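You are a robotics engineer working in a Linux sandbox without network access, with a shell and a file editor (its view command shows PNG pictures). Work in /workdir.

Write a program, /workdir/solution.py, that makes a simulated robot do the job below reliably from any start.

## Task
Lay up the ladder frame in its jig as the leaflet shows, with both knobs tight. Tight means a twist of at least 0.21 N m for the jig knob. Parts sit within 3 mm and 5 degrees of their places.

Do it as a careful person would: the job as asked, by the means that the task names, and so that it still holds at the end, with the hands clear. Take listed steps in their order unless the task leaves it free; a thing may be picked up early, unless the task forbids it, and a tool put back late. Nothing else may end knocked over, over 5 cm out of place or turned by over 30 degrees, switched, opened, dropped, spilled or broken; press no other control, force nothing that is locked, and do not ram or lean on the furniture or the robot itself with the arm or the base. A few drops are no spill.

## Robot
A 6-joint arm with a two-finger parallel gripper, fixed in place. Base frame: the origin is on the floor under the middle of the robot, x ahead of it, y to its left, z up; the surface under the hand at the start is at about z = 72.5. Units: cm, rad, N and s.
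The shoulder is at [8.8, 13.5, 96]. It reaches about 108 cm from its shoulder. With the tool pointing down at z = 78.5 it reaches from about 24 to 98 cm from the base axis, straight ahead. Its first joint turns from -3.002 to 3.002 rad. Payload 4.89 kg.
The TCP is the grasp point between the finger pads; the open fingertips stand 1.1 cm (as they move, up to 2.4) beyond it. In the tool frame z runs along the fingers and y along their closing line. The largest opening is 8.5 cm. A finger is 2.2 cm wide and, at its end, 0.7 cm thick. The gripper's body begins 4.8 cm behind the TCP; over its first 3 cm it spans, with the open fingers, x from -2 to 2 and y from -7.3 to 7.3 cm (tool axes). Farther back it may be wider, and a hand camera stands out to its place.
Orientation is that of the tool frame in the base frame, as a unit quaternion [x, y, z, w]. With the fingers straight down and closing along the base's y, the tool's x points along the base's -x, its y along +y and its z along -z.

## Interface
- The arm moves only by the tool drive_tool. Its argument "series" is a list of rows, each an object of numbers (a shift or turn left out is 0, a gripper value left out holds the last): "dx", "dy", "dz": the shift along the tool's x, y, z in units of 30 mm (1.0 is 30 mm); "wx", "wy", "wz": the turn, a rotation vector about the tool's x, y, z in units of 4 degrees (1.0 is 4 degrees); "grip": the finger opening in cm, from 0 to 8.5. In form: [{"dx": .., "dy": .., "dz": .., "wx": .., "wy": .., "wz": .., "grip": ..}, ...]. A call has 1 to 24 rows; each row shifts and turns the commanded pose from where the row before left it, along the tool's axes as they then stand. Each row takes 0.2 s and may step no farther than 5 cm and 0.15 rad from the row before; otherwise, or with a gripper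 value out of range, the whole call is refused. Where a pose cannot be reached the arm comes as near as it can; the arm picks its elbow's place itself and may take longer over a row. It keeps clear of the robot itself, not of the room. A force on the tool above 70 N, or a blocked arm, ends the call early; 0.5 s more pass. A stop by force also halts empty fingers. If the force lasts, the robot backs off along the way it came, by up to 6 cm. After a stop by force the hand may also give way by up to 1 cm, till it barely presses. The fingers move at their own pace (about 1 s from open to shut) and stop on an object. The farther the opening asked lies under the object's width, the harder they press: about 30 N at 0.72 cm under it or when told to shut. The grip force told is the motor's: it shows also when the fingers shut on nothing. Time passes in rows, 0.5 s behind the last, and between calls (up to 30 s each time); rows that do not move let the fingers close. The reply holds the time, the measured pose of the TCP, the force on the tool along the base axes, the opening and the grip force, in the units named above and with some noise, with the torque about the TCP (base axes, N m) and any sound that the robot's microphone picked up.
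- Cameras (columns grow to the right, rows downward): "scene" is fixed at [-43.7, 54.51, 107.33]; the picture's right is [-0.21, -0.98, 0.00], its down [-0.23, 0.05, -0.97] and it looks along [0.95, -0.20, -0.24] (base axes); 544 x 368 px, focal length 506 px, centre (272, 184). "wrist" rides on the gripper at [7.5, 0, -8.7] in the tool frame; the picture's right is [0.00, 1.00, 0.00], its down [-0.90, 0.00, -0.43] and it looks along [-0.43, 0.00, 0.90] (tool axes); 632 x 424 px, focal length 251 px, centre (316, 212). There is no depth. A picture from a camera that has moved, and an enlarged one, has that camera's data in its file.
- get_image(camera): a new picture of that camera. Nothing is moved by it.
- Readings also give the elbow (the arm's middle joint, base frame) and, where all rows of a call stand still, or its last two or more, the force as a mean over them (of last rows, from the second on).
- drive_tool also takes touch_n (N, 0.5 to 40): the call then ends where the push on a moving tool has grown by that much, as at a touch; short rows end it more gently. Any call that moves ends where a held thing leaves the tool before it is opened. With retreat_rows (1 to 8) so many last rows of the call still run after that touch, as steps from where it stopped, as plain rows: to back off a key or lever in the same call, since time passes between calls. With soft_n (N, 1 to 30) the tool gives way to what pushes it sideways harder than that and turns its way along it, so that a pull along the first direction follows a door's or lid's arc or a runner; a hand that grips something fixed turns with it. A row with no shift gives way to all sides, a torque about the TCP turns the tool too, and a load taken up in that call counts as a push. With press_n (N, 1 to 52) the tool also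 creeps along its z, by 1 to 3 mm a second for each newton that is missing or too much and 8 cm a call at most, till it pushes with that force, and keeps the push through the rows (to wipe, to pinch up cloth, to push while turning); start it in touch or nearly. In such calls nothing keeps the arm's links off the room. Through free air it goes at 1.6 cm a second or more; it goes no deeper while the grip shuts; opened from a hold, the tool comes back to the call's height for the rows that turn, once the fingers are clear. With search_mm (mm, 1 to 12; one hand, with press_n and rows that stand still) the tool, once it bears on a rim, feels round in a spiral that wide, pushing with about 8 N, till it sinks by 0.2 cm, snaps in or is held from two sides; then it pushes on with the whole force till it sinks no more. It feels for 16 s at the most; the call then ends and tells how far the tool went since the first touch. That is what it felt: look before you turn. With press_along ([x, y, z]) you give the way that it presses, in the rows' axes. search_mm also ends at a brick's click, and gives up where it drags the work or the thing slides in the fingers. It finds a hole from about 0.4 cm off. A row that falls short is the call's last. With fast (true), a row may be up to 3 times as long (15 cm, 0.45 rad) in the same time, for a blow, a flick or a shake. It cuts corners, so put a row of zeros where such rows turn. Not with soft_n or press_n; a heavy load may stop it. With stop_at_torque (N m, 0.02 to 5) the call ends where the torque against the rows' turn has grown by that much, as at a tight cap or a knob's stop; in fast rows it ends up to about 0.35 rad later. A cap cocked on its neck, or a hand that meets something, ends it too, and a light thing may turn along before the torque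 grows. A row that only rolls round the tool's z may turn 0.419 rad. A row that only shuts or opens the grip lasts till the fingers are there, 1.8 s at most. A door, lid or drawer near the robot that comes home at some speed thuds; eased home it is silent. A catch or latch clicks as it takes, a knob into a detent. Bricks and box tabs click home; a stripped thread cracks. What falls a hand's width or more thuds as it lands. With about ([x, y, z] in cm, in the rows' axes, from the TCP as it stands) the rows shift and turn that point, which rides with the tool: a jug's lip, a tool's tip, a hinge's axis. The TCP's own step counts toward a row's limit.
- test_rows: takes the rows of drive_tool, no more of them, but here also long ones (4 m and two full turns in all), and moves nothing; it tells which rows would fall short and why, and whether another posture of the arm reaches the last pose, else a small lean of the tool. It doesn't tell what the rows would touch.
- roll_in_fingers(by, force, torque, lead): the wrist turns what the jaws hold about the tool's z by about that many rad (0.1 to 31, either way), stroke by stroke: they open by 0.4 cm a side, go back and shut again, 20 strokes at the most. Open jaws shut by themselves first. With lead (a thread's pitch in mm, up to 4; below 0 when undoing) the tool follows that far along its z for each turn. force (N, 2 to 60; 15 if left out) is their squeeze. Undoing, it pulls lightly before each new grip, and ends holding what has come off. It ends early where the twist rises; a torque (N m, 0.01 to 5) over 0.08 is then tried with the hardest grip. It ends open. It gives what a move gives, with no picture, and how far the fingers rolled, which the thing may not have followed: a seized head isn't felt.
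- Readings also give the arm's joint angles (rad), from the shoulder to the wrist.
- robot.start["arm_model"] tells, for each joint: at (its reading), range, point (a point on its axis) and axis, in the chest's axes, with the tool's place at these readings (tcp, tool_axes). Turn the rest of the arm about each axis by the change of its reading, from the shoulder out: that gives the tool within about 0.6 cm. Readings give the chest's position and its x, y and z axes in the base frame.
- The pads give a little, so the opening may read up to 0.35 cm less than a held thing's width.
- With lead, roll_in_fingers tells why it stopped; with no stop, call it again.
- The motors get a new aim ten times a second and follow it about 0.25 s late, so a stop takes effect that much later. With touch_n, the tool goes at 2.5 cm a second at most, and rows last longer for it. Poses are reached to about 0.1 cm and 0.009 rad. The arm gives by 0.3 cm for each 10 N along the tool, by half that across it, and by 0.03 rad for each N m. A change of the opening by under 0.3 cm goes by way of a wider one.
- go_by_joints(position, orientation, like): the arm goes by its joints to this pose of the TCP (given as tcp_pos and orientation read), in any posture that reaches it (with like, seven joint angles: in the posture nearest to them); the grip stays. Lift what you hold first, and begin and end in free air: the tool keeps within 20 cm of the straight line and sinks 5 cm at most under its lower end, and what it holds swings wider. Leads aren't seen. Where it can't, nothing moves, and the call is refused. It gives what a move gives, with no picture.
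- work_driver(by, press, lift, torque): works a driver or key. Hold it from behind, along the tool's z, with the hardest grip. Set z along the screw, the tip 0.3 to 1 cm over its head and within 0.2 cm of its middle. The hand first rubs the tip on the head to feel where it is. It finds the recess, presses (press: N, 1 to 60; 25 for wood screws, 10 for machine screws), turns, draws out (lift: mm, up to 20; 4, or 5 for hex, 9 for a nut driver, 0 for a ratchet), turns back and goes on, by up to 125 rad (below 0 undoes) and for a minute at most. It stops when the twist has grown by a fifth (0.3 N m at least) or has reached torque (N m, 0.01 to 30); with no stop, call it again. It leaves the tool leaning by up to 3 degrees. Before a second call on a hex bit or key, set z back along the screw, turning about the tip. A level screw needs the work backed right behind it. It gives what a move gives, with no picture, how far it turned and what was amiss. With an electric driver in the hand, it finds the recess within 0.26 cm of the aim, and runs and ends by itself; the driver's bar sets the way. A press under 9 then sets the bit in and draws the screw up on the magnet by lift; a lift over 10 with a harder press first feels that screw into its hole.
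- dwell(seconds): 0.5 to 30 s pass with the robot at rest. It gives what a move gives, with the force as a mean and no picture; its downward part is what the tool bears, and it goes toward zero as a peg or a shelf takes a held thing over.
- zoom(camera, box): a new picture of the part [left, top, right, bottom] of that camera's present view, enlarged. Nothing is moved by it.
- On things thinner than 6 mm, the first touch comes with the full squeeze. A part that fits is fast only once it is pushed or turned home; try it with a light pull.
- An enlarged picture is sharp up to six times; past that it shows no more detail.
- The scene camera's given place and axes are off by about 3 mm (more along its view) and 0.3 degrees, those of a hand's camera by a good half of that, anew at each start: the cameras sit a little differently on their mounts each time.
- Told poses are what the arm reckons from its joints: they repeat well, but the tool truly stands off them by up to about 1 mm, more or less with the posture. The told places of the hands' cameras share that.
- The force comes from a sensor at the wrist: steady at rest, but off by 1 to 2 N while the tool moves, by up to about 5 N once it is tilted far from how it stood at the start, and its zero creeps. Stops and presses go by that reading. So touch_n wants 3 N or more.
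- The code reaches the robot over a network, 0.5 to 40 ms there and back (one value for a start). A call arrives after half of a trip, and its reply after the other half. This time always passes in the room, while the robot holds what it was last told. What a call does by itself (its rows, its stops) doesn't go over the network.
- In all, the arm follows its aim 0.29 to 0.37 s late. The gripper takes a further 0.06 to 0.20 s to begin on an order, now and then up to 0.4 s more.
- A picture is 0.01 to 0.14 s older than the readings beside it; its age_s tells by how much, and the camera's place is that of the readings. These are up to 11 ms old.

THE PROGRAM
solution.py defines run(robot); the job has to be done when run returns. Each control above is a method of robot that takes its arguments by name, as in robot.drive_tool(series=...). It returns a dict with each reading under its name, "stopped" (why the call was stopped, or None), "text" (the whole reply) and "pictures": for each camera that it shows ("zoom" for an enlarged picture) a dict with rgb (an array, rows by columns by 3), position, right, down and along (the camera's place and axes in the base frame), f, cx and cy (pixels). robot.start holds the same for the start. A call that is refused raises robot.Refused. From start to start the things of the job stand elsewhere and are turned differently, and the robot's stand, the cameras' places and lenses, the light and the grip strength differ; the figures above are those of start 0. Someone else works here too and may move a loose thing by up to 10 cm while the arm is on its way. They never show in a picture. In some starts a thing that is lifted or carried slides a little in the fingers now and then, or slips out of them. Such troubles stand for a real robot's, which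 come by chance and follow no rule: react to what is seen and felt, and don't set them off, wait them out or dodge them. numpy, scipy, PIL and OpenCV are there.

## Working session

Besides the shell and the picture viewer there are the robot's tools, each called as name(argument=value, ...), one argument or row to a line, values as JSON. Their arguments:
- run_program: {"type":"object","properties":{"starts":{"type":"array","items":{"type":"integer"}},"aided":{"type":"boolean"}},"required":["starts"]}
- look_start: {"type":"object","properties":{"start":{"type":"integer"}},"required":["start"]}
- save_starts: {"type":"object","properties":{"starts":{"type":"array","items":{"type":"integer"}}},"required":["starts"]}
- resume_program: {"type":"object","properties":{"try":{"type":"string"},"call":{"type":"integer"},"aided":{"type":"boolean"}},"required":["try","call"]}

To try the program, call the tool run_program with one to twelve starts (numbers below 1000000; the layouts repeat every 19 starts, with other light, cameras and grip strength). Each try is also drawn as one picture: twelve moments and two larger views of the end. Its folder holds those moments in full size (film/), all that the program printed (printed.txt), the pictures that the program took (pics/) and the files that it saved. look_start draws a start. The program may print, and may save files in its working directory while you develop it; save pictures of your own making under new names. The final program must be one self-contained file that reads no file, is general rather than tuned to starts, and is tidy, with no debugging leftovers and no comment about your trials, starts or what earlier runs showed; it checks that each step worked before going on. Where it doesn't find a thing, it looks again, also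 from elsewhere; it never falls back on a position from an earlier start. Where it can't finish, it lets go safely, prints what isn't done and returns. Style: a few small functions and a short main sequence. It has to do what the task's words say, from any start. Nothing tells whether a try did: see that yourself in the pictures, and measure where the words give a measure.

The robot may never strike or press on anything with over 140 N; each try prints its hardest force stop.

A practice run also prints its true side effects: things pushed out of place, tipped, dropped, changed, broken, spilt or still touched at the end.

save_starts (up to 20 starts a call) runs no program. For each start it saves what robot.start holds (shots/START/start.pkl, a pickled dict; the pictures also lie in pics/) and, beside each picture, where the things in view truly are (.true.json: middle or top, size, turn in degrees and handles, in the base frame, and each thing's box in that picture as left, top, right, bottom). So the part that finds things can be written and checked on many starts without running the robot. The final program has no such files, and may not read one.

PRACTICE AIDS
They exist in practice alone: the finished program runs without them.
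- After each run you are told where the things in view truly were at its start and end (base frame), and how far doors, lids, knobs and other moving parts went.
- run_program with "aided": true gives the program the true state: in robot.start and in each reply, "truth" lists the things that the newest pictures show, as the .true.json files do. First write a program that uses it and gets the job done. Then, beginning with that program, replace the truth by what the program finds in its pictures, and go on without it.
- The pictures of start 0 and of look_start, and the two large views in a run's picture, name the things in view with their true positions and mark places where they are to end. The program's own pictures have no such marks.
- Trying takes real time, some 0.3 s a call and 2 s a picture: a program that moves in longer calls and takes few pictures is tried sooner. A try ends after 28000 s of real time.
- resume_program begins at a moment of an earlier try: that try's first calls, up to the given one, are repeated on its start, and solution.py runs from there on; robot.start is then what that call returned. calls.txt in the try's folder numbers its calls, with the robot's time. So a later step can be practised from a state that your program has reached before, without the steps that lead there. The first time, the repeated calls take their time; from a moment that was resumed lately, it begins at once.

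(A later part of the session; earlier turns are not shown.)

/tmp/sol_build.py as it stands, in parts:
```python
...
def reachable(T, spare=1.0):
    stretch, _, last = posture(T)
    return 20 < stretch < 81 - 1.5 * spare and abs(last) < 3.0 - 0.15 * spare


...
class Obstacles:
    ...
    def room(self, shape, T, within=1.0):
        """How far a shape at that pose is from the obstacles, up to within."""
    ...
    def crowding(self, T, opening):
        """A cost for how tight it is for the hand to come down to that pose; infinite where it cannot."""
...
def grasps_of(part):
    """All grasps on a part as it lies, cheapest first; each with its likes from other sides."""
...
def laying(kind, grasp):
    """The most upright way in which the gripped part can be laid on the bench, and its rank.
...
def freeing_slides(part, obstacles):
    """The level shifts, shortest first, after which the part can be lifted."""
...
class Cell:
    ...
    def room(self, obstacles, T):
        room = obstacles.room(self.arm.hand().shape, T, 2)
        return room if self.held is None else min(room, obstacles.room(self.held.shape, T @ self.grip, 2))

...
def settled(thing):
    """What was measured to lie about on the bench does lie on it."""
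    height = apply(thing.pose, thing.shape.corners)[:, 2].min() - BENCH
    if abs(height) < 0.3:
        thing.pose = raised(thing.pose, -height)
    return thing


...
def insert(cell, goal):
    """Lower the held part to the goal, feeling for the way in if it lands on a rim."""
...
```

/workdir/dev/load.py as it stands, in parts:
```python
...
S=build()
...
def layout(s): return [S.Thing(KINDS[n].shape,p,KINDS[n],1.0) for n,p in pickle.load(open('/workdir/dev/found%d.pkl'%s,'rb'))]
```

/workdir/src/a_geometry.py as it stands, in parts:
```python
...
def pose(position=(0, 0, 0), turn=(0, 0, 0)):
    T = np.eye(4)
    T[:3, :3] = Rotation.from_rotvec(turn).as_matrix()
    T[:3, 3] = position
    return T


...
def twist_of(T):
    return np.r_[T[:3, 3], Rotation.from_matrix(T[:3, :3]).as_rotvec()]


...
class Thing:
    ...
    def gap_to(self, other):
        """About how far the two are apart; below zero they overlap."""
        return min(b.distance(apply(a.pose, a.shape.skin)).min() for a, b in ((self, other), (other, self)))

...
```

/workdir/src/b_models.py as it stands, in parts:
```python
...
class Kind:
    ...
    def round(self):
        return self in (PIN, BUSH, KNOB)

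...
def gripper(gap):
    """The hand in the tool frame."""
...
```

```bash
cd /workdir && cat src/g_cell.py src/h_job.py
```

```text
# ---------------------------------------------------------------- getting about and looking

STOCK = [LEAFLET, RACK] + [kind for kind in PARTS for _ in kind.seats]
SURVEY = [(-20, -12), (-44, -12), (-46, 4), (-42, 17), (-21, 14), (0, 12), (20, 16), (40, 17), (42, 2), (42, -13),
          (21, -13), (21, 1), (0, -15)]


class Cell:
    """The arm, and what is known of the things around it."""

    def __init__(self, robot):
        self.arm = Arm(robot)
        self.jig, self.things, self.seated = None, [], []
        self.held = self.grip = self.origin = None      # the held part, its pose in the tool frame and where it lay
        self.spot = None                                # where the last step took place

    def others(self, *parts):
        return [thing for thing in self.things if thing not in (*parts, self.held)]

    def loose(self, kind=None):
        return [thing for thing in self.others(*self.seated) if thing.kind in PARTS and kind in (None, thing.kind)]

    def missing(self):
        return list((Counter(STOCK) - Counter(thing.kind for thing in self.things)).elements())

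    def room(self, obstacles, T):
        room = obstacles.room(self.arm.hand().shape, T, 2)
        return room if self.held is None else min(room, obstacles.room(self.held.shape, T @ self.grip, 2))

    def travel(self, goal):
        """Go up, across and down to the goal, clear of all that is known."""
        start, obstacles = self.arm.aim, Obstacles(self.others())
        lowest = 18 if self.held is None else 8.5 + norm(apply(self.grip, (0, 0, -self.held.kind.stem)))
        for height, detour in product(lowest + np.array([0, 3, 8, 16, 24]), (False, True)):
            over = [raised(T, max(0, BENCH + height - T[2, 3])) for T in (start, goal)]
            if detour and self.jig is not None:
                over.insert(1, over[1].copy())
                over[1][:2, 3] = apply(self.jig.pose, (0, -8, 0))[:2]
            poses = [T for a, b in zip(over, over[1:]) for T in way(a, b, 3)]
            if all(reachable(T, 0) and self.room(obstacles, T) > 1.5 for T in poses):
                return self.arm.move(*over, goal, step=4.5 if self.held is None else 3.5)
        raise Trouble('no free way for the arm')

    def look(self, point, distance=35, turn=0):
        """A picture of that place from above, with the hand turned so far from the arm's heading; or none."""
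        obstacles = Obstacles(self.others())
        for pitch in np.arange(-0.2, 0.9, 0.05):
            T = tool_pose((0, 0, 0), np.arctan2(point[1], point[0]) + turn, pitch)
            T[:3, 3] = point - apply(T, (7.5 - 0.24 * distance, 0, 0.97 * distance - 8.7))
            if reachable(T) and self.room(obstacles, T) > 1.9:
                self.travel(T)
                return [self.arm.view()]
        return []

    def find_jig(self):
        """Find the jig and set the camera right by it. Its frame has y away from the robot."""
        self.arm.grip(8.5)
        self.arm.move(raised(self.arm.aim, max(0, BENCH + 38 - self.arm.aim[2, 3])))
        ahead, views = np.arctan2(*self.arm.pose[1::-1, 3]), []
        for bearing in ahead + np.array([0, 0.6, -0.6, 1.2, -1.2]):
            self.arm.move(flat(yaw=bearing) @ tool_pose((50, 0, BENCH + 45), 0, -0.15))
            views.append(self.arm.view())
            chart = Chart(views, flat(yaw=bearing) @ flat(55, 0, BENCH), (110, 130), [])
            for jig in chart.find([JIG], [], lambda kind: [0]):
                yaw = heading(jig.pose) + np.pi * (jig.pose[:2, 1] @ jig.place[:2] < 0)
                jig.pose = flat(*jig.place[:2], BENCH + PLATE, yaw)
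                near = [view for u, v, turn in ((0, -3, 0), (-8, 0, -1.4), (8, 0, 1.4))
                        for view in self.look(apply(jig.pose, (u, v, 0)), 32, turn)]
                calibrate(jig, near, self.arm.lens)
                if jig.score > 0.7:
                    self.jig, self.things = jig, [jig]
                    return near
        raise Trouble('the jig is not to be seen')

    def survey(self, turn=0):
        return [view for u, v in SURVEY for view in self.look(apply(self.jig.pose, (u, v, -PLATE)), 36, turn)]

    def take_stock(self, views, middle=None, anywhere=False):
        """Forget the loose things that the views belie, and find what is missing: on the bench or about a point."""
        for thing in self.others(self.jig, *self.seated):
            shown = [view for view in best_views(thing, views) if view.merit(thing.place) > 3]
            if len(shown) > 1 and agreement(thing, shown, self.things) < thing.kind.proof:
                print('  forget', thing.kind.name, agreement(thing, shown, self.things))  # DEV
                self.things.remove(thing)
        frame, size = (self.jig.pose @ flat(-2, 8, -PLATE), (132, 76)) if middle is None else (
            flat(*middle[:2], BENCH, heading(self.jig.pose)), (64, 64))

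        def heights(kind):
            if anywhere and kind in PARTS:
                return 0, 1.2, 3, PLATE, PLATE + 2.5
            return {LUG: [0.6], PIN: [0, 1.2]}.get(kind, [0])

        for group in (LEAFLET, RACK), (RAIL, CLAMP, CROSS_TUBE, END_TUBE), (LUG, KNOB, BUSH, PIN):
            wanted = [kind for kind in self.missing() if kind in group]
            if wanted:
                screens = [thing for thing in self.things if thing.kind not in PARTS]
                count = len(self.things)  # DEV
                self.things += map(settled, Chart(views, frame, size, screens).find(wanted, self.things, heights))
                if middle is not None or anywhere: print('  wanted', [k.name for k in wanted], 'found', [(t.kind.name, round(t.score, 2), twist_of(inv(self.jig.pose) @ t.pose).round(2)) for t in self.things[count:]])  # DEV

    def explore(self):
        views = self.find_jig() + self.survey()
        calibrate(self.jig, views, self.arm.lens)
        self.take_stock(views)
        self.spot = self.jig.place

    def search(self, point):
        """Look for what is missing: first about that point, then all over the bench."""
        self.arm.grip(8.5)
        views = [view for u, v in ((-7, -5), (7, -5), (0, 6))
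                 for view in self.look(np.r_[point[:2], BENCH] + self.jig.pose[:3, :2] @ (u, v), 34)]
        for anywhere in (False, True):
            self.take_stock(views, point, anywhere)
            if not self.missing():
                return
        self.take_stock(views + self.survey(0.5), None, True)


def settled(thing):
    """What was measured to lie about on the bench does lie on it."""
    height = apply(thing.pose, thing.shape.corners)[:, 2].min() - BENCH
    if abs(height) < 0.3:
        thing.pose = raised(thing.pose, -height)
    return thing


# ---------------------------------------------------------------- handling the parts

def log(cell, *words):  # DEV
    print('%4.0f' % cell.arm.reply['time_s'], *[np.round(w, 2) if isinstance(w, (float, np.ndarray)) else w for w in words], flush=True)  # DEV


def said(cell):  # DEV
    return cell.arm.reply['text'].split('chest axes')[-1][53:].replace('\n', ' | ')  # DEV


def close_views(cell, *things):
    """The whole picture, and an enlarged one of these things."""
    view = cell.arm.view()
    return [view] + cell.arm.enlarge(view, np.vstack([apply(thing.pose, thing.shape.cloud) for thing in things]))


def stand_off(part, T):
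    """The pose, back from a grasp, from which the camera sees all of the part."""
    length = part.kind.size[0]
    back = T @ flat(0.15 * length * (length > 5), 0, -6.5 - 0.6 * length - part.kind.size[2] / 2)
    return back if reachable(back, 0.3) else raised(T, 12)


def confirm(cell, part, grasp):
    """Measure the part anew from before its grasp."""
    cell.travel(stand_off(part, part.pose @ grasp.tool))
    seen = fit(replace(part), close_views(cell, part), cell.others(part), (0.6, 0.6, 0.05, 0.01, 0.01, 0.15))
    log(cell, 'seen', part.kind.name, seen.score, twist_of(inv(part.pose) @ seen.pose), 'grasp', grasp.cost, twist_of(inv(cell.jig.pose) @ part.pose @ grasp.tool))  # DEV
    if seen.score < part.kind.proof:
        cell.things.remove(part)
        raise Trouble('the %s is not where it was' % part.kind.name)
    if part.kind.round and part.pose[2, 2] > 0.9:
        seen.pose = seen.pose @ flat(yaw=heading(part.pose) - heading(seen.pose))
    part.pose = seen.pose


def pick(cell, part, grasp):
    """Grip the part and lift it free."""
    arm, cell.spot = cell.arm, part.place.copy()
    arm.grip(max(grasp.opening, 4.5))
    confirm(cell, part, grasp)
    T = part.pose @ grasp.tool
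    arm.grip(grasp.opening)
    arm.move(raised(T, 4.5), step=2.5)
    if not arm.feel(T, 7) and norm(arm.pose[:3, 3] - T[:3, 3]) > 0.3:
        log(cell, 'touch', twist_of(inv(T) @ arm.pose))  # DEV
        raise Trouble('the fingers met something by the %s' % part.kind.name)
    arm.grip(0)
    log(cell, 'grip', arm.gap, arm.reply['grasp_force'], twist_of(inv(T) @ arm.pose), arm.reply['force'], arm.reply['moment'])  # DEV
    if not -0.45 < arm.gap - grasp.width < 0.2:
        arm.grip(grasp.opening)
        raise Trouble('the fingers did not get the %s' % part.kind.name)
    cell.held, cell.grip, cell.origin = part, inv(grasp.tool), part.pose
    if grasp.slide[:2, 3].any():
        arm.feel(raised(grasp.slide @ arm.aim, 0.2), 15)
    arm.move(raised(arm.aim, 3.5), step=0.7)


def entry(kind):
    """How high over its seat the part may first touch something."""
    return {RAIL: 3.7, END_TUBE: 2.6, CROSS_TUBE: 2.6, CLAMP: 2.7, KNOB: 1.5 - THREAD}.get(kind, kind.stem)


def measure_grip(cell, views):
    """Find how the held part sits in the fingers; it may have slid."""
    arm, part, tries = cell.arm, cell.held, []
    for tilt, shift in product((0, -0.25, 0.25), (0, 0.8)):
        guess = replace(part, pose=arm.pose @ pose((0, 0, shift), (0, tilt, 0)) @ cell.grip)
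        tries.append(fit(guess, views, cell.others(), (0.4, 0.06, 0.3, 0.02, 0.15, 0.02), arm.pose))
        if guess.score > 0.66:
            break
    best = max(tries, key=lambda thing: thing.score)
    log(cell, 'in hand', np.array([t.score for t in tries]), twist_of(inv(arm.pose) @ best.pose @ inv(cell.grip)), arm.gap, arm.reply['force'], arm.reply['moment'])  # DEV
    if best.score < 0.8 * part.kind.proof:
        raise Trouble('the %s is not seen in the fingers' % part.kind.name)
    part.pose, cell.grip = best.pose, inv(arm.pose) @ best.pose


def sight(cell, goal):
    """Measure the held part and its seat in the same pictures; gives the pose of the tool that seats it."""
    part = cell.held
    part.pose = cell.arm.pose @ cell.grip
    views = close_views(cell, part, Thing(part.shape, goal))
    measure_grip(cell, views)
    hosts = [thing for thing in cell.things if part.kind in (BUSH, LUG) and thing.kind in (RAIL, END_TUBE, RACK)]
    host = min(hosts, key=lambda thing: thing.distance(goal[None, :3, 3])[0], default=cell.jig)
    seen = fit(replace(host), views, cell.others(host) + [part], (0.2, 0.2, 0.05, 0.002, 0.002, 0.004),
               reaches=(0.3, 0.15, 0.08, 0.05))
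    log(cell, 'host', seen.score, (seen.pose @ inv(host.pose) @ goal)[:3, 3] - goal[:3, 3])  # DEV
    goal = seen.pose @ inv(host.pose) @ goal
    if part.kind.round:
        goal = goal @ flat(yaw=heading(inv(goal) @ part.pose))
    return goal @ inv(cell.grip)


def insert(cell, goal):
    """Lower the held part to the goal, feeling for the way in if it lands on a rim."""
    arm, kind = cell.arm, cell.held.kind
    cell.travel(raised(goal @ inv(cell.grip), entry(kind) + 2))
    T = sight(cell, goal)
    for _ in range(4):
        arm.move(raised(T, entry(kind) + 0.6), step=0.5)
        T = sight(cell, goal)
        arm.move(raised(T, entry(kind) + 0.35), step=0.5)
        arm.feel(raised(T, -0.3), 6, 0.3)
        log(cell, 'down', arm.pose[:3, 3] - T[:3, 3], arm.reply['force'], arm.reply['moment'])  # DEV
        if arm.pose[2, 3] - T[2, 3] > 0.25:
            arm.press(12, 3)
            log(cell, 'searched', arm.pose[:3, 3] - T[:3, 3], arm.reply['force'], said(cell))  # DEV
        if arm.pose[2, 3] - T[2, 3] < 0.3:
            return
        arm.move(raised(arm.aim, T[2, 3] + entry(kind) + 0.6 - arm.aim[2, 3]), step=0.5)
    raise Trouble('the %s does not go in' % kind.name)


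def tighten(arm):
    """Run the knob down its thread till it takes the full twist."""
    for _ in range(5):
        stopped = arm.note(arm.robot.roll_in_fingers(by=31, force=15, torque=TWIST, lead=1.25))['stopped']
        print('   rolled', np.round(arm.pose[:3, 3], 2), arm.gap, stopped, arm.reply['moment'], arm.reply['text'].split('chest axes')[-1][53:].replace('\n', ' | '))  # DEV
        if stopped and 'torque' in stopped:
            return
        if stopped:
            break
    raise Trouble('the knob did not come tight')


def let_go(arm):
    if arm.reply['grasp_force'] > 5:
        arm.grip(arm.gap + 0.95)
    arm.move(raised(arm.aim, 4), step=1)


def set_down(cell, goal):
    """Put the held part on the bench."""
    arm = cell.arm
    cell.travel(raised(goal @ inv(cell.grip), 3))
    cell.held.pose = arm.pose @ cell.grip
    measure_grip(cell, close_views(cell, cell.held))
    T = goal @ inv(cell.grip)
    arm.move(raised(T, 1), step=0.7)
    arm.feel(raised(T, -0.3), 5, 0.2)
    log(cell, 'parked', twist_of(inv(cell.jig.pose) @ goal), arm.pose[:3, 3] - T[:3, 3], arm.reply['force'])  # DEV
    cell.held.pose, cell.held, cell.spot = goal, None, goal[:3, 3]
    let_go(arm)


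def misfit(part, seat):
    """How far the part is from its seat, as a share of what is allowed."""
    offset = twist_of(inv(seat) @ part.pose)
    yaw = 0 if part.kind.round else wrap(2 * heading(inv(seat) @ part.pose)) / 2
    return max(norm(offset[:3]) / 0.3, np.hypot(np.arccos(min(1, part.pose[2, 2])), yaw) / np.radians(5))


def check_seat(cell, part, seat):
    """Look whether the part sits where it belongs; in doubt, from more sides."""
    cell.arm.grip(4.5)
    cell.travel(stand_off(part, cell.arm.aim @ flat(z=4)))
    views = close_views(cell, part)
    for turn in (1.3, -1.3, None):
        fit(part, views, cell.others(), (0.3, 0.3, 0.3, 0.03, 0.03, 0.05))
        log(cell, 'PLACED', part.kind.name, part.score, misfit(part, seat), twist_of(inv(seat) @ part.pose))  # DEV
        if part.score > part.kind.proof and misfit(part, seat) < (0.75 if turn else 0.95):
            return cell.seated.append(part)
        if turn:
            for view in cell.look(part.place, 20 + part.kind.size[0] / 3, turn):
                views += [view] + cell.arm.enlarge(view, apply(part.pose, part.shape.cloud))
    raise Trouble('the %s does not sit right' % part.kind.name)


def make_way(cell, kind, seat):
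    """Move a part of that kind, or one that blocks it, to a free place."""
    parts = cell.loose(kind)
    blockers = [other for part in parts for other in sorted(cell.loose(), key=part.gap_to)
                if other is not part and part.gap_to(other) < 3 and plan_lift(part, cell.others(other))]
    for part in parts + blockers:
        grasp = plan_lift(part, cell.things)
        if grasp:
            goal = parking(part, grasp, seat if part in parts else None, cell.jig, cell.things)
            pick(cell, part, grasp)
            return set_down(cell, goal)
    for part in parts:
        cell.things.remove(part)
    raise Trouble('no %s can be gripped' % kind.name)


def transfer(cell, kind, seat):
    """Bring a part of that kind to the seat; false if a part had to be moved aside first."""
    plans = [(part, plan_transfer(part, seat, cell.things)) for part in cell.loose(kind)]
    plans = [(part, grasp) for part, grasp in plans if grasp]
    if not plans:
        make_way(cell, kind, seat)
        return False
    part, grasp = min(plans, key=lambda plan: plan[1].cost)
    pick(cell, part, grasp)
    insert(cell, placing(kind, grasp, seat, Obstacles(cell.others()))[1])
    cell.spot, part.pose = seat[:3, 3], seat @ flat(yaw=heading(inv(seat) @ cell.arm.pose @ cell.grip))
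    cell.held = None
    if kind is KNOB:
        tighten(cell.arm)
    let_go(cell.arm)
    check_seat(cell, part, seat)
    return True


def put_aside(cell):
    """Empty the hand: a lug goes back to its slot, any other part onto the bench."""
    part = cell.held
    if part.kind is LUG and cell.origin[2, 2] > 0.9:
        insert(cell, cell.origin)
        part.pose, cell.held, cell.spot = cell.origin, None, cell.origin[:3, 3]
        let_go(cell.arm)
    else:
        part.pose = cell.origin
        set_down(cell, parking(part, Grasp(inv(cell.grip), cell.arm.gap, 0), None, cell.jig, cell.things))


def recover(cell):
    """After a failed step: empty the hand, and find again what has moved."""
    arm, part = cell.arm, cell.held
    if part is not None and (arm.gap < 0.3 or 'left' in str(arm.reply['stopped'])):
        cell.things.remove(part)
        cell.held, cell.spot = None, arm.pose[:3, 3]
    arm.move(raised(arm.aim, 5), step=1)
    if cell.held is not None:
        put_aside(cell)
    cell.search(cell.spot)


def install(cell, kind, seat):
    """Seat one part, starting anew whenever a step fails."""
    failed = False
    save(cell)  # DEV
    for _ in range(5):
        try:
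            if failed:
                recover(cell)
            failed = False
            if transfer(cell, kind, seat):
                return
        except Trouble as trouble:
            log(cell, 'TROUBLE', cell.arm.gap, cell.arm.pose[:3, 3], said(cell))  # DEV
            print('Trying again: %s.' % trouble)
            failed = True
    raise Trouble('a %s could not be seated' % kind.name)


def run(robot):
    np.set_printoptions(suppress=True, linewidth=200)  # DEV
    cell = Cell(robot)
    if not restore(cell):  # DEV
        cell.explore()
    log(cell, 'missing', [k.name for k in cell.missing()], twist_of(cell.jig.pose), twist_of(cell.arm.lens))  # DEV
    try:
      for kind in PARTS:
        for seat in kind.seats:
            if any(t.kind is kind and norm(t.place - apply(cell.jig.pose, seat[:3, 3])) < 1 for t in cell.seated): continue  # DEV
            install(cell, kind, cell.jig.pose @ seat)
    except Trouble as trouble:
        return print('NOT DONE', trouble)
    cell.travel(raised(cell.arm.aim, 15))
    log(cell, 'ALL DONE')  # DEV


STATE = None  # DEV
def save(cell):  # DEV
    import pickle  # DEV
    pickle.dump((cell.arm.lens.tolist(), [(t.kind.name, t.pose.tolist(), t in cell.seated) for t in cell.things]), open('state_%06.1f.pkl' % cell.arm.reply['time_s'], 'wb'))  # DEV
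def restore(cell):  # DEV
    if STATE is None or cell.arm.reply['time_s'] < 1: return False  # DEV
    kinds = {k.name: k for k in PARTS + (JIG, RACK, LEAFLET)}  # DEV
    cell.arm.lens[:] = STATE[0]  # DEV
    cell.things = [Thing(kinds[n].shape, np.array(T), kinds[n], 1.0) for n, T, _ in STATE[1]]  # DEV
    cell.seated = [t for t, row in zip(cell.things, STATE[1]) if row[2]]  # DEV
    cell.jig = cell.things[0]; cell.spot = cell.jig.place  # DEV
    return True  # DEV
```

```bash
cd /workdir && cat dev/load.py dev/resume.py dev/picat.py dev/mont.py dev/make.sh; cat /tmp/t9.py; ls /tmp/*.py; ls runs; cat dev/src_v1/f_plan.py
```

```text
import sys,glob,json,os,re,cv2,numpy as np,types
ROOT='/workdir'
def build(parts=None):
    src=''.join(open(f).read() for f in sorted(glob.glob(ROOT+'/src/[a-y]_*.py')))
    m=types.ModuleType('sol'); sys.modules['sol']=m; open('/tmp/sol_build.py','w').write(src); exec(compile(src,'/tmp/sol_build.py','exec'),m.__dict__); return m
S=build()
def picture(path):
    path=path.replace('.png',''); d=json.load(open(path+'.json')); d['rgb']=cv2.imread(path+'.png')[:,:,::-1].copy(); return d
MOUNT=np.eye(4); a=np.arctan2(.4326,.9016); MOUNT[:3,:3]=np.array([[0,1,0],[-np.cos(a),0,-np.sin(a)],[-np.sin(a),0,np.cos(a)]]).T; MOUNT[:3,3]=(7.5,0,-8.7)
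def view(path,lens,gap=8.5):
    p=picture(path); v=S.View(p,None,lens); v.hand=S.Thing(S.gripper(gap),v.told@np.linalg.inv(MOUNT)); v.rgb=p['rgb']; v.name=os.path.basename(path); return v
def rundir(s): return ROOT+'/runs/%s_start%d'%('009' if s<10 else '010',s)
def survey(s):
    d=rundir(s); lens=np.eye(4); files=sorted(glob.glob(d+'/pics/*_wrist.png')+glob.glob(d+'/pics/*_zoom.png'))
    views=[view(f,lens) for f in files[-26:]]
    x,y,yaw=map(float,open(d+'/printed.txt').read().split()[1:4])
    return views,lens,S.Thing(S.JIG.shape,S.flat(x,y,S.BENCH+S.PLATE,yaw),S.JIG)
def truth(s):
    out={}
    for f in glob.glob(ROOT+'/shots/%d/pics/*.true.json'%s):
        for t in json.load(open(f))['things']: out[(t['name'],tuple(t['centre']))]=t
    return list(out.values())
def draw(v,things,others=(),scale=2,hand=False):
    im=cv2.resize(v.rgb,None,fx=scale,fy=scale,interpolation=cv2.INTER_CUBIC)
    for t in things:
        for u in v.outline(t,others)[1]: cv2.circle(im,tuple(int(round(k)) for k in (u+.5)*scale-.5),1,(255,0,255),-1)
    if hand:
        h=v.hand; P=S.apply(h.pose,h.shape.points[h.shape.seen_from(S.apply(np.linalg.inv(h.pose),v.camera[:3,3]))])
        for u in v.project(P[v.shows(P)]): cv2.circle(im,tuple(int(round(k)) for k in (u+.5)*scale-.5),2,(0,255,255),-1)
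    return im[:,:,::-1]
import pickle
def calibrated(s):
    views,lens,jig=survey(s); jig.pose,lens[:]=pickle.load(open(ROOT+'/dev/calib.pkl','rb'))[s]; return views,lens,jig
np.set_printoptions(precision=3,suppress=True,linewidth=170)
NAMES={'jig pin':'pin','flanged bush':'bush','side rail':'rail','slotted end tube':'end tube'}
def centre(t):
    c=t.shape.corners; return S.apply(t.pose,(c.min(0)+c.max(0))/2)
def truedist(t,tr):
    d=[np.linalg.norm(centre(t)-x['centre']) for x in tr if t.kind.name in x['name'].replace('slotted ','')]
    return min(d) if d else -1
KINDS={k.name:k for k in S.PARTS+(S.RACK,S.LEAFLET,S.JIG)}
def layout(s): return [S.Thing(KINDS[n].shape,p,KINDS[n],1.0) for n,p in pickle.load(open('/workdir/dev/found%d.pkl'%s,'rb'))]
"""usage: resume.py TRY TIME  -> builds solution.py with the state saved last before TIME and prints the call to resume from"""
import sys,glob,pickle,os
d='/workdir/runs/'+sys.argv[1]; t=float(sys.argv[2])
files=sorted(glob.glob(d+'/**/state_*.pkl',recursive=True),key=os.path.basename)
f=[x for x in files if float(x[-10:-4])<=t][-1]; t=float(f[-10:-4])
os.system('sh /workdir/dev/make.sh')
s=open('/workdir/solution.py').read().replace('STATE = None','STATE = %r'%(pickle.load(open(f,'rb')),))
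open('/workdir/solution.py','w').write(s)
calls=[l.split() for l in open(d+'/calls.txt') if l[0].isdigit()]
print('state',t,'call',[c for c in calls if abs(float(c[1])-t)<.11 and c[3] not in('get_image','zoom')][-1])
"""picat.py RUN T0 T1: the pictures taken between these times"""
import sys,glob,os
def pictures(run):
    d='/workdir/runs/'+run
    calls=[l.split() for l in open(d+'/calls.txt') if l[0].isdigit()]
    times=[float(c[1]) for c in calls if c[3] in('get_image','zoom')]
    files=sorted(glob.glob(d+'/pics/*_wrist.png')+glob.glob(d+'/pics/*_zoom.png'),key=lambda f:int(os.path.basename(f).split('_')[0]))
    return list(zip(times[::-1],files[::-1]))[::-1]
if __name__=='__main__':
    print(' '.join(f for t,f in pictures(sys.argv[1]) if float(sys.argv[2])<=t<=float(sys.argv[3]) and (len(sys.argv)<5 or sys.argv[4] in f)))
import sys,cv2,numpy as np
out,cols=sys.argv[1],int(sys.argv[2])
ims=[cv2.imread(f) for f in sys.argv[3:]]
h,w=ims[0].shape[:2]
ims=[cv2.resize(i,(w,h)) for i in ims]
for i,f in zip(ims,sys.argv[3:]): cv2.putText(i,f.split('/')[-1][:-4],(4,14),0,0.5,(0,255,255),1)
while len(ims)%cols: ims.append(np.zeros_like(ims[0]))
cv2.imwrite(out,np.vstack([np.hstack(ims[i:i+cols]) for i in range(0,len(ims),cols)]))
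#!/bin/sh
# dev build keeps the DEV lines; "final" strips them
cd /workdir
if [ "$1" = final ]; then cat src/[a-y]_*.py | grep -v '# DEV$' | cat -s | python -c "
import sys,re
s=sys.stdin.read(); s=re.sub(r'\n\n(?=(def |class |@|# ---))',r'\n\n\n',s); s=re.sub(r'(# -{20,}.*)\n\n\n',r'\1\n\n',s); sys.stdout.write(s)" > solution.py
else cat src/[a-y]_*.py > solution.py; fi
python -c "import ast;ast.parse(open('solution.py').read())" && wc -l solution.py
import sys,time,pickle; sys.path.insert(0,'/workdir/dev')
from load import *
def show(x,g):
    T=x.pose@g.tool; tilt=np.arccos(-T[2,2]); k=x.kind; tip=S.apply(g.tool,(0,0,S.fingertip(g.width)))
    return ' %.1f'%g.cost+('t%.1f'%tilt if tilt>0.1 else '')+('L' if x.pose[2,2]<.8 else '')+('s%.1f'%np.linalg.norm(g.slide[:2,3]) if g.slide[:2,3].any() else '')+('x%.1f'%g.offset if g.offset>.3 else '')+('n' if g.opening-g.width<1 else '')+('w%.1f'%g.width if abs(g.width-k.size[1])>.1 else '')+'z%.1f'%tip[2]
if __name__=='__main__':
  for s in map(int,sys.argv[1:]):
    th=layout(s); J=th[0].pose; done=[]; line=''; t=time.time()
    for x in th[1:]:
        if x.kind is S.KNOB: x.pose[2,3]=S.BENCH+.4
        S.settled(x)
    lugs=[x for x in th if x.kind is S.LUG]; rack=[x for x in th if x.kind is S.RACK][0]
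    for x,u in zip(lugs,(7,11.5)): x.pose=rack.pose@S.flat(u,0,3,S.ACROSS)
    for k in S.PARTS:
        line+=' |'+k.name[:2]
        for seat in k.seats:
          for _ in range(3):
            parts=[x for x in th if x.kind is k and x not in done]
            for x in parts:
                g=S.plan_transfer(x,J@seat,th)
                if g: break
            if g: line+=show(x,g); break
            x=parts[0]; g=S.plan_lift(x,th); line+=' ['; m=x
            if not g:
                for m in sorted([y for y in th if y.kind in S.PARTS and y not in done and y is not x and y.gap_to(x)<3],key=x.gap_to):
                    if S.plan_lift(x,[y for y in th if y is not m]):
                        g=S.plan_lift(m,th)
                        if g: break
            if not g: line+='STUCK]'; break
            line+=m.kind.name+show(m,g); m.pose=S.parking(m,g,th[0],th); line+='->%s]'%S.apply(np.linalg.inv(J),m.place)[:2].round(0)
          x.pose=J@seat; done.append(x)
    print(s,'%.0fs'%(time.time()-t),line,flush=True)
/tmp/inhand.py
/tmp/j.py
/tmp/j2.py
/tmp/j3.py
/tmp/m.py
/tmp/p1.py
/tmp/p2.py
/tmp/sol_build.py
/tmp/t.py
/tmp/t1.py
/tmp/t10.py
/tmp/t11.py
/tmp/t12.py
/tmp/t13.py
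/tmp/t14.py
/tmp/t2.py
/tmp/t3.py
/tmp/t4.py
/tmp/t5.py
/tmp/t6.py
/tmp/t7.py
/tmp/t8.py
/tmp/t9.py
002_start0
003_start0
004_start0
005_start0
006_start0
007_start0
008_start1
008_start4
009_start0
009_start1
009_start2
009_start3
009_start4
009_start5
009_start6
009_start7
009_start8
009_start9
010_start10
010_start11
010_start12
010_start13
010_start14
010_start15
010_start16
010_start17
010_start18
011_start1
012_start1
013_start1
014_start1
015_start0
015_start10
015_start4
015_start6
015_start8
015_start9


# ---------------------------------------------------------------- planning grasps

def raised(T, height):
    return flat(z=height) @ T


class Obstacles:
    def __init__(self, things):
        self.things = things
        self.cloud = np.vstack([apply(thing.pose, thing.shape.cloud) for thing in things] + [np.zeros((0, 3))])
        self.middles = np.array([apply(thing.pose, thing.shape.corners.mean(axis=0)) for thing in things])
        self.radii = np.array([norm(np.ptp(thing.shape.corners, axis=0)) * 0.7 for thing in things])

    def room(self, shape, T, within=1.0):
        """How far a shape at that pose is from the obstacles, up to within."""
        corners = apply(T, shape.corners)
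        low, high = corners.min(axis=0) - within, corners.max(axis=0) + within
        near = self.cloud[np.all((self.cloud > low) & (self.cloud < high), axis=1)]
        room = shape.distance(apply(inv(T), near), within).min(initial=within)
        for thing, middle, radius in zip(self.things, self.middles, self.radii):
            close = corners[norm(corners - middle, axis=1) < radius + within]
            if len(close):
                room = min(room, thing.shape.distance(apply(inv(thing.pose), close), within).min())
        return room

    def crowding(self, T, opening):
        """A cost for how tight it is for the hand to come down to that pose; infinite where it cannot."""
        hand = gripper(round(opening, 1))
        if not (reachable(T) and reachable(raised(T, 12), 0.5)) or apply(T, hand.corners)[:, 2].min() < BENCH + 0.18:
            return np.inf
        if self.room(hand, T) < 0.14:
            return np.inf
        room = min(self.room(hand, raised(T, height)) for height in (0.7, 3))
        return np.inf if room < 0.14 else 1.5 * (1 - room) ** 2


@dataclass
class Grasp:
    tool: np.ndarray             # in the part's frame
    width: float
    cost: float
    opening: float = 0.0
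    slide: np.ndarray = None     # the shift that frees the part before it is lifted


@lru_cache(maxsize=None)
def side_grasps(kind, limit):
    """The ways to grip a part across its y, up to limit from its middle, cheapest first."""
    length, width, height = kind.size
    zs = np.arange(0.05, height, 0.1)
    face = box([0] if kind.round else np.arange(-length / 2, length / 2, 0.2), [0], zs)
    shifts = (0, -0.45, 0.45, -0.8, 0.8) if kind.round else (0, -1.5, 1.5, -3, 3, -4.5, 4.5, -6, 6, -8.2, 8.2)
    wanted, grasps = min(height - 0.25, 1.4 if height < 3 else 2.2), []
    for pitch, x in product(np.arange(-6, 7) * 0.15, shifts):
        corner = 1.1 * abs(np.sin(pitch))
        for z in {0.25, 0.25 + corner} | {height - wanted, height - wanted / 2}:
            tip = tool_pose((x, 0, z), 0, pitch)
            on_pad = apply(inv(tip), face)
            held = face[(abs(on_pad[:, 0]) < 0.9) & (on_pad[:, 2] < 0) & (on_pad[:, 2] > -3.5), 2]
            contact = np.ptp(held) + 0.1 if len(held) else 0
            if contact > 0.65 and abs(x) < min(length / 2, limit):
                cost = abs(pitch) + abs(x) * (0.5 if kind.round else 0.25) + abs(min(contact, 2 * wanted) / wanted - 1)
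                grasps.append(Grasp(tip @ flat(z=-fingertip(width)), width, cost))
    return sorted(grasps, key=lambda grasp: grasp.cost)


def lying_grasps(part):
    """More ways to grip a lying pin or bush, fit only to move it: anywhere across it, or by its two ends."""
    kind, floor = part.kind, apply(part.pose, part.shape.corners)[:, 2].min()
    low, high, yaw = -kind.stem, kind.size[2], np.arctan2(part.pose[1, 2], part.pose[0, 2])
    holds = [(z, kind.size[1], 0, 0) for z in np.arange(-0.3, high + 0.4, 0.4)]
    holds += [(z, np.ptp(kind.shape.solids[1][:, 1]), 0, 0) for z in np.arange(low, -1.2, 0.3)]
    holds += [((low + high) / 2, high - low, ACROSS + skew, x) for skew in (0, -0.15, 0.15) for x in (0, -0.6, 0.6)]
    for (z, width, turn, x), pitch in product(holds, (0, -0.25, 0.25, -0.5, 0.5)):
        x0, y0, _ = apply(part.pose, (0, 0, z))
        tips = [flat(x0, y0, floor + 0.25 + 1.1 * abs(np.sin(pitch)), yaw + turn + half) @ tool_pose((x, 0, 0), 0, pitch)
                for half in (0, np.pi)]
        cost = abs(pitch) + 0.3 * abs(z - high / 3) + abs(x) + 2 * abs(np.sin(2 * turn)) + turn / 2
        yield [Grasp(inv(part.pose) @ tip @ flat(z=-fingertip(width)), width, cost) for tip in tips]


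def spins(kind):
    """The turns about its z that leave the part as it is."""
    return [flat(yaw=yaw) for yaw in np.arange(0, 2 * np.pi, np.pi / 12 if kind.round else np.pi)]


def turned_grasps(part, grasp):
    """The same grasp from the sides from which the fingers close about level."""
    lying = abs(part.pose[2, 2]) < 0.7
    start = flat(yaw=np.arctan2(part.pose[2, 1], part.pose[2, 0])) if lying and part.kind.round else np.eye(4)
    for spin in spins(part.kind):
        T = part.pose @ start @ spin @ grasp.tool
        if abs(T[2, 1]) < 0.3 and T[2, 2] < -0.55:
            yield Grasp(inv(part.pose) @ T, grasp.width, grasp.cost + abs(T[2, 1]) + lying * (0.7 + T[2, 2]))


def placing(kind, grasp, seat, obstacles):
    """The cost and the pose in which the gripped part is best let go at its seat."""
    best = np.inf, None
    if kind is KNOB and (grasp.tool[2, 2] > -0.99 or norm(grasp.tool[:2, 3]) > 0.3):
        return best
    for short in {KNOB: [THREAD], BUSH: [0, 0.5, 1.0], LUG: [0, 0.5, 1.0]}.get(kind, [0]):
        for spin in spins(kind):
            goal = raised(seat @ spin, short)
            T = goal @ grasp.tool
            cost = short * (kind is not KNOB) + 0.1 * abs(posture(T)[2]) + 0.3 * max(0, posture(T)[0] - 76)
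            if cost < best[0]:
                best = min(best, (cost + obstacles.crowding(T, grasp.width + 0.9), goal), key=lambda pair: pair[0])
    return best


def freeing_slides(part, obstacles):
    """The level shifts, shortest first, after which the part can be lifted."""
    body = part.kind.body if part.pose[2, 2] > 0.9 else part.shape
    now = min(0.1, obstacles.room(body, raised(part.pose, 0.3)) - 0.08)
    for length, angle in [(0, 0), *product((0.6, 1.2, 2, 3, 4.5), np.arange(12) * np.pi / 6)]:
        shift = flat(length * np.cos(angle), length * np.sin(angle))
        stages = [raised(pose(shift[:3, 3] / 2), 0.3)] + [raised(shift, height) for height in (0.3, 1, 2, 3, 4.5)]
        rooms = (obstacles.room(body, stage @ part.pose) for stage in stages)
        if all(room > (now if k < 2 or length == 0 else 0.3) for k, room in enumerate(rooms)):
            yield shift


def picking(part, grasps, obstacles, further_cost):
    """The cheapest of the grasps with which the part can be taken from where it lies, or None."""
    best, least = None, np.inf
    slides = list(islice(freeing_slides(part, obstacles), 8))
    for variants in grasps if slides else ():
        extra = None
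        for grasp, margin in product(variants, (0.7, 0.3)):
            T, cost = part.pose @ grasp.tool, grasp.cost + (0.7 - margin)
            cost += 0.05 * abs(posture(T)[2])
            if cost + (extra or 0) < least:
                cost += obstacles.crowding(T, grasp.width + 2 * margin)
            if cost + (extra or 0) < least:
                extra = further_cost(grasp) if extra is None else extra
                slide = next((shift for shift in slides if obstacles.crowding(shift @ T, grasp.width) < np.inf), None)
                if slide is not None and cost + extra < least:
                    least = cost + extra
                    best = Grasp(grasp.tool, grasp.width, least, grasp.width + 2 * margin, slide)
    return best


def plan_transfer(part, seat, things):
    """A grasp that serves both to take the part and to seat it, or None."""
    obstacles = Obstacles([thing for thing in things if thing is not part])
    grasps = (list(turned_grasps(part, grasp)) for grasp in side_grasps(part.kind, 2))
    return picking(part, grasps, obstacles, lambda grasp: placing(part.kind, grasp, seat, obstacles)[0])


def plan_lift(part, things):
    """Any grasp with which the part can be taken, or None."""
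    obstacles = Obstacles([thing for thing in things if thing is not part])
    grasps = [list(turned_grasps(part, grasp)) for grasp in side_grasps(part.kind, 5 if part.kind is RAIL else 9)]
    if part.kind.stem and part.kind.round and abs(part.pose[2, 2]) < 0.7:
        grasps += lying_grasps(part)
    return picking(part, grasps, obstacles, lambda grasp: 0)


def parking(part, grasp, seat, jig, things):
    """A free place on the bench to put the gripped part, as it lay, from which it can be taken to its seat."""
    others = [thing for thing in things if thing is not part]
    obstacles, lie = Obstacles(others), part.pose.copy()
    lie[:2, 3] = 0
    lie = raised(lie, BENCH - apply(lie, part.shape.corners)[:, 2].min())
    spots = [apply(jig.pose, (u, v, 0))[:2] for u, v in product(range(-48, 49, 4), range(-18, 19, 4))]
    spots.sort(key=lambda spot: norm(spot - part.place[:2]) + 3 * max(0, norm(spot) - 75))
    for room, spot, yaw in product((5, 2.5), spots, np.array([0, 1, -1, 2, -2, 3, -3, 4]) * np.pi / 4):
        goal = flat(*spot, 0, yaw) @ lie
        on_bench = apply(inv(jig.pose) @ goal, part.shape.corners)[:, 1].min() > -21
        if on_bench and obstacles.room(part.shape, goal, room) >= room:
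            if obstacles.crowding(raised(goal @ grasp.tool, 0.2), grasp.width + 1) < 0.1:
                onward = seat is not None and plan_transfer(replace(part, pose=goal), seat, others)
                if seat is None or onward and onward.cost < 2.5:
                    return goal
    raise Trouble('no free place for the %s' % part.kind.name)
```

View /workdir/start0/pics/000_scene.png

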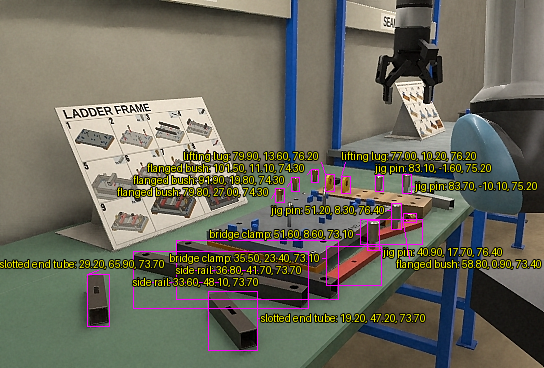

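```bash
cd /workdir && cat > /tmp/t20.py <<'E'
import sys,time; sys.path.insert(0,'/workdir/dev')
from load import *
s=8
th=layout(s); J=th[0].pose
for x in th[1:]:
    S.settled(x)
    print(x.kind.name, S.twist_of(np.linalg.inv(J)@x.pose).round(2))
x=[x for x in th if x.kind is S.PIN and x.pose[2,2]<.8][0]
print([ (y.kind.name, round(x.gap_to(y),2)) for y in th if y is not x and x.gap_to(y)<3])
ob=S.Obstacles([y for y in th if y is not x]); it=S.Obstacles([x])
print(len(list(S.freeing_slides(x,ob))))
res=[]
for likes in filter(None,S.grasps_of(x)):
    for g in likes:
        T=x.pose@g.tool
        res.append((ob.room(S.gripper(round(g.width+.6,1)),T), it.room(S.gripper(round(g.width+.4,1)),T), g.width, g.cost, ob.crowding(T,g.width+.6), S.laying(x.kind,g)[0],S.reachable(T)))
res.sort(reverse=True)
for r in res[:15]: print(np.array(r))
E
python /tmp/t20.py; grep -n "" runs/015_start8/printed.txt | sed -n 1,40p
```

```text
rack [28.   -2.   -3.57 -0.   -0.    1.57]
leaflet [ 3.27 24.95 -3.53  0.02 -0.   -0.02]
rail [-32.02  -3.01  -3.55   0.02   0.02   1.58]
rail [-24.2   -1.7   -3.51   0.03   0.03   1.52]
clamp [-11.06 -18.82  -3.57   0.01   0.03   2.77]
clamp [ 12.79 -20.    -3.58   0.     0.03   3.08]
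cross tube [ 44.99 -13.68  -3.57  -0.02  -0.02   1.93]
end tube [-41.2   14.76  -3.58  -0.    -0.     2.34]
end tube [-46.09  -7.92  -3.48   0.02  -0.01   0.89]
knob [38.04 11.59 -3.18 -0.    0.01 -0.  ]
knob [30.2  25.26 -3.18 -0.    0.    0.01]
bush [ 5.28 13.   -1.18 -0.01  0.01  0.01]
bush [23.14 16.64 -1.18  0.02 -0.01  0.03]
pin [ -1.65 -19.76  -1.8   -0.01   0.    -0.01]
pin [ 22.35 -22.53  -1.8   -0.01  -0.    -0.  ]
bush [47.19  3.9  -1.19  0.01 -0.02  0.02]
bush [38.38  3.73 -1.19  0.01 -0.02  0.01]
pin [  8.74 -19.03  -0.56  -0.    -0.    -0.02]
lug [27.97  9.5  -0.57  0.    0.    0.01]
lug [27.98  4.96 -0.58 -0.01  0.   -0.02]
pin [19.92  1.45 -2.57 -1.    1.34  0.99]
[('jig', np.float64(0.48)), ('rack', np.float64(1.35))]
15
[-0.031  0.2    5.4    1.377    inf  1.     1.   ]
[-0.031  0.2    5.4    1.377    inf  1.     1.   ]
[-0.04   0.2    5.4    1.314    inf  1.     1.   ]
[-0.04   0.2    5.4    1.314    inf  1.     1.   ]
[-0.052  0.2    5.4    0.985    inf  1.     1.   ]
[-0.052  0.2    5.4    0.985    inf  1.     1.   ]
[-0.075  0.2    5.4    1.95     inf  1.     1.   ]
[-0.075  0.2    5.4    1.95     inf  1.     1.   ]
[-0.078  0.2    5.4    1.77     inf  1.     1.   ]
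[-0.078  0.2    5.4    1.77     inf  1.     1.   ]
[-0.085  0.2    5.4    1.192    inf  1.     1.   ]
[-0.085  0.2    5.4    1.192    inf  1.     1.   ]
[-0.087  0.2    5.4    1.822    inf  1.     1.   ]
[-0.087  0.2    5.4    1.822    inf  1.     1.   ]
[-0.089  0.2    5.4    0.903    inf  1.     1.   ]
1:  45 missing [] [58.37 44.2  76.03 -0.   -0.   -0.79] [ 0.05 -0.11 -0.25  0.   -0.    0.  ]
2:  62 seen pin 0.79 [-0.01  0.01  0.    0.01 -0.   -0.02] grasp 0.02 [ -1.63 -19.7    2.06   1.88  -2.5    0.01]
3:  69 grip 1.95 30.1 [ 0.03  0.02 -0.01 -0.01  0.    0.  ] [0.5, 0.2, 0.1] [-0.02, 0.06, 0.01]
4:  73 in hand [0.74] [-0.01 -0.01 -0.02  0.01 -0.02  0.  ] 1.95 [0.6, -0.9, -0.9] [0.13, 0.09, 0.02]
5:  73 host 0.87 [ 0.02  0.01 -0.  ]
6:  74 in hand [0.72] [ 0.13  0.   -0.14  0.    0.05 -0.  ] 1.95 [0.5, 0.3, -1.1] [-0.04, 0.06, 0.0]
7:  74 host 0.87 [-0.  0.  0.]
8:  77 down [ 0.03 -0.03  1.99] [-0.2, 0.3, 0.8] [-0.03, -0.02, 0.0]
9:  82 searched [-0.16 -0.17  0.18] [0.3, 0.8, 1.2]  | stopped in row 3: it sank and bears again, or is held from two sides; the commanded pose is now the measured one
10:  88 PLACED pin 0.87 0.21 [ 0.02 -0.03  0.05  0.    0.    0.  ]
11:  92 seen pin 0.79 [ 0.01 -0.01  0.    0.    0.    0.02] grasp 0.02 [  8.73 -19.02   3.27  -1.52   2.74  -0.  ]
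12:  99 grip 2.01 29.7 [-0.03  0.03 -0.02 -0.    0.   -0.  ] [0.0, 0.0, -0.4] [0.0, 0.0, 0.01]
13: 105 in hand [0.77] [-0.01 -0.04  0.07 -0.   -0.01  0.  ] 2.01 [0.3, 0.0, -0.6] [-0.01, 0.04, 0.01]
14: 105 host 0.85 [ 0.03 -0.01  0.01]
15: 106 in hand [0.75] [0.02 0.03 0.02 0.   0.   0.  ] 2.01 [0.5, 0.3, -0.5] [-0.03, 0.06, 0.02]
16: 106 host 0.83 [ 0.01  0.   -0.02]
17: 110 down [0.01 0.03 0.04] [-0.1, 0.4, 0.5] [-0.02, -0.04, 0.02]
18: 116 PLACED pin 0.64 0.16 [ 0.01 -0.    0.05  0.    0.    0.52]
19: 121 seen pin 0.79 [-0.01 -0.01  0.01  0.    0.   -0.02] grasp 0.01 [ 22.32 -22.5    2.03  -1.21   2.89  -0.01]
20: 128 grip 1.95 29.1 [ 0.04 -0.04 -0.05 -0.01  0.    0.  ] [0.4, 0.1, 0.3] [0.03, 0.08, 0.01]
21: 132 in hand [0.79] [-0.1  -0.    0.08  0.   -0.01  0.  ] 1.95 [0.7, -0.1, -0.5] [0.02, 0.1, 0.0]
22: 132 host 0.85 [ 0.01  0.01 -0.05]
23: 133 in hand [0.76] [ 0.01 -0.   -0.01  0.    0.    0.  ] 1.95 [0.5, 0.2, -0.9] [-0.02, 0.06, 0.01]
24: 133 host 0.84 [ 0.02  0.   -0.  ]
25: 137 down [-0.01 -0.02 -0.01] [0.5, 0.3, 0.9] [0.02, -0.07, 0.0]
26: 143 PLACED pin 0.86 0.2 [-0.03 -0.04  0.03  0.    0.    0.26]
27: 143 TROUBLE 4.47 [59.46 29.52 89.45] 
28:Trying again: no pin can be gripped.
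29:  wanted ['pin'] found [('pin', 0.56, array([19.77,  1.53, -2.59, -1.  ,  1.33,  1.  ]))]
30: 160 seen pin 0.56 [ 0.    0.21 -0.03  0.06 -0.    0.  ] grasp 2.82 [20.62  2.32 -1.31 -0.21 -3.13 -0.  ]
31: 167 grip 5.49 29.9 [-0.   -0.05  0.01 -0.   -0.   -0.  ] [0.4, 0.1, -0.2] [-0.02, 0.06, 0.01]
32: 177 in hand [0.5  0.49 0.5  0.5  0.5  0.45] [ 0.04  0.02  0.14  0.01 -0.11 -0.03] 5.49 [0.1, 0.0, -1.4] [0.0, 0.01, 0.01]
33: 181 parked [-40.   -14.    -2.53   1.42   1.07  -1.41] [ 0.03  0.05 -0.18] [0.9, 0.2, 0.6]
34: 190 seen pin 0.57 [ 0.   -0.02 -0.03 -0.01 -0.   -0.  ] grasp 1.31 [-40.88 -17.06  -0.89  -2.    -1.51  -0.88]
35: 197 grip 1.95 29.7 [ 0.11  0.    0.04  0.   -0.    0.  ] [1.4, 0.3, 2.5] [-0.09, 0.42, 0.1]
36: 207 in hand [0.7] [-0.7  -0.02  0.93 -0.    0.06  0.  ] 1.95 [0.9, 0.3, 1.5] [-0.12, 0.34, 0.03]
37: 207 host 0.78 [-0.01  0.02  0.01]
38: 208 in hand [0.73] [-0.07 -0.01  0.1  -0.    0.01  0.  ] 1.95 [0.9, 1.1, 1.3] [-0.19, 0.33, -0.04]
39: 208 host 0.75 [ 0.01  0.01 -0.01]
40: 211 down [ 0.04 -0.02  1.51] [1.0, 0.2, 3.1] [-0.11, 0.35, 0.06]
```

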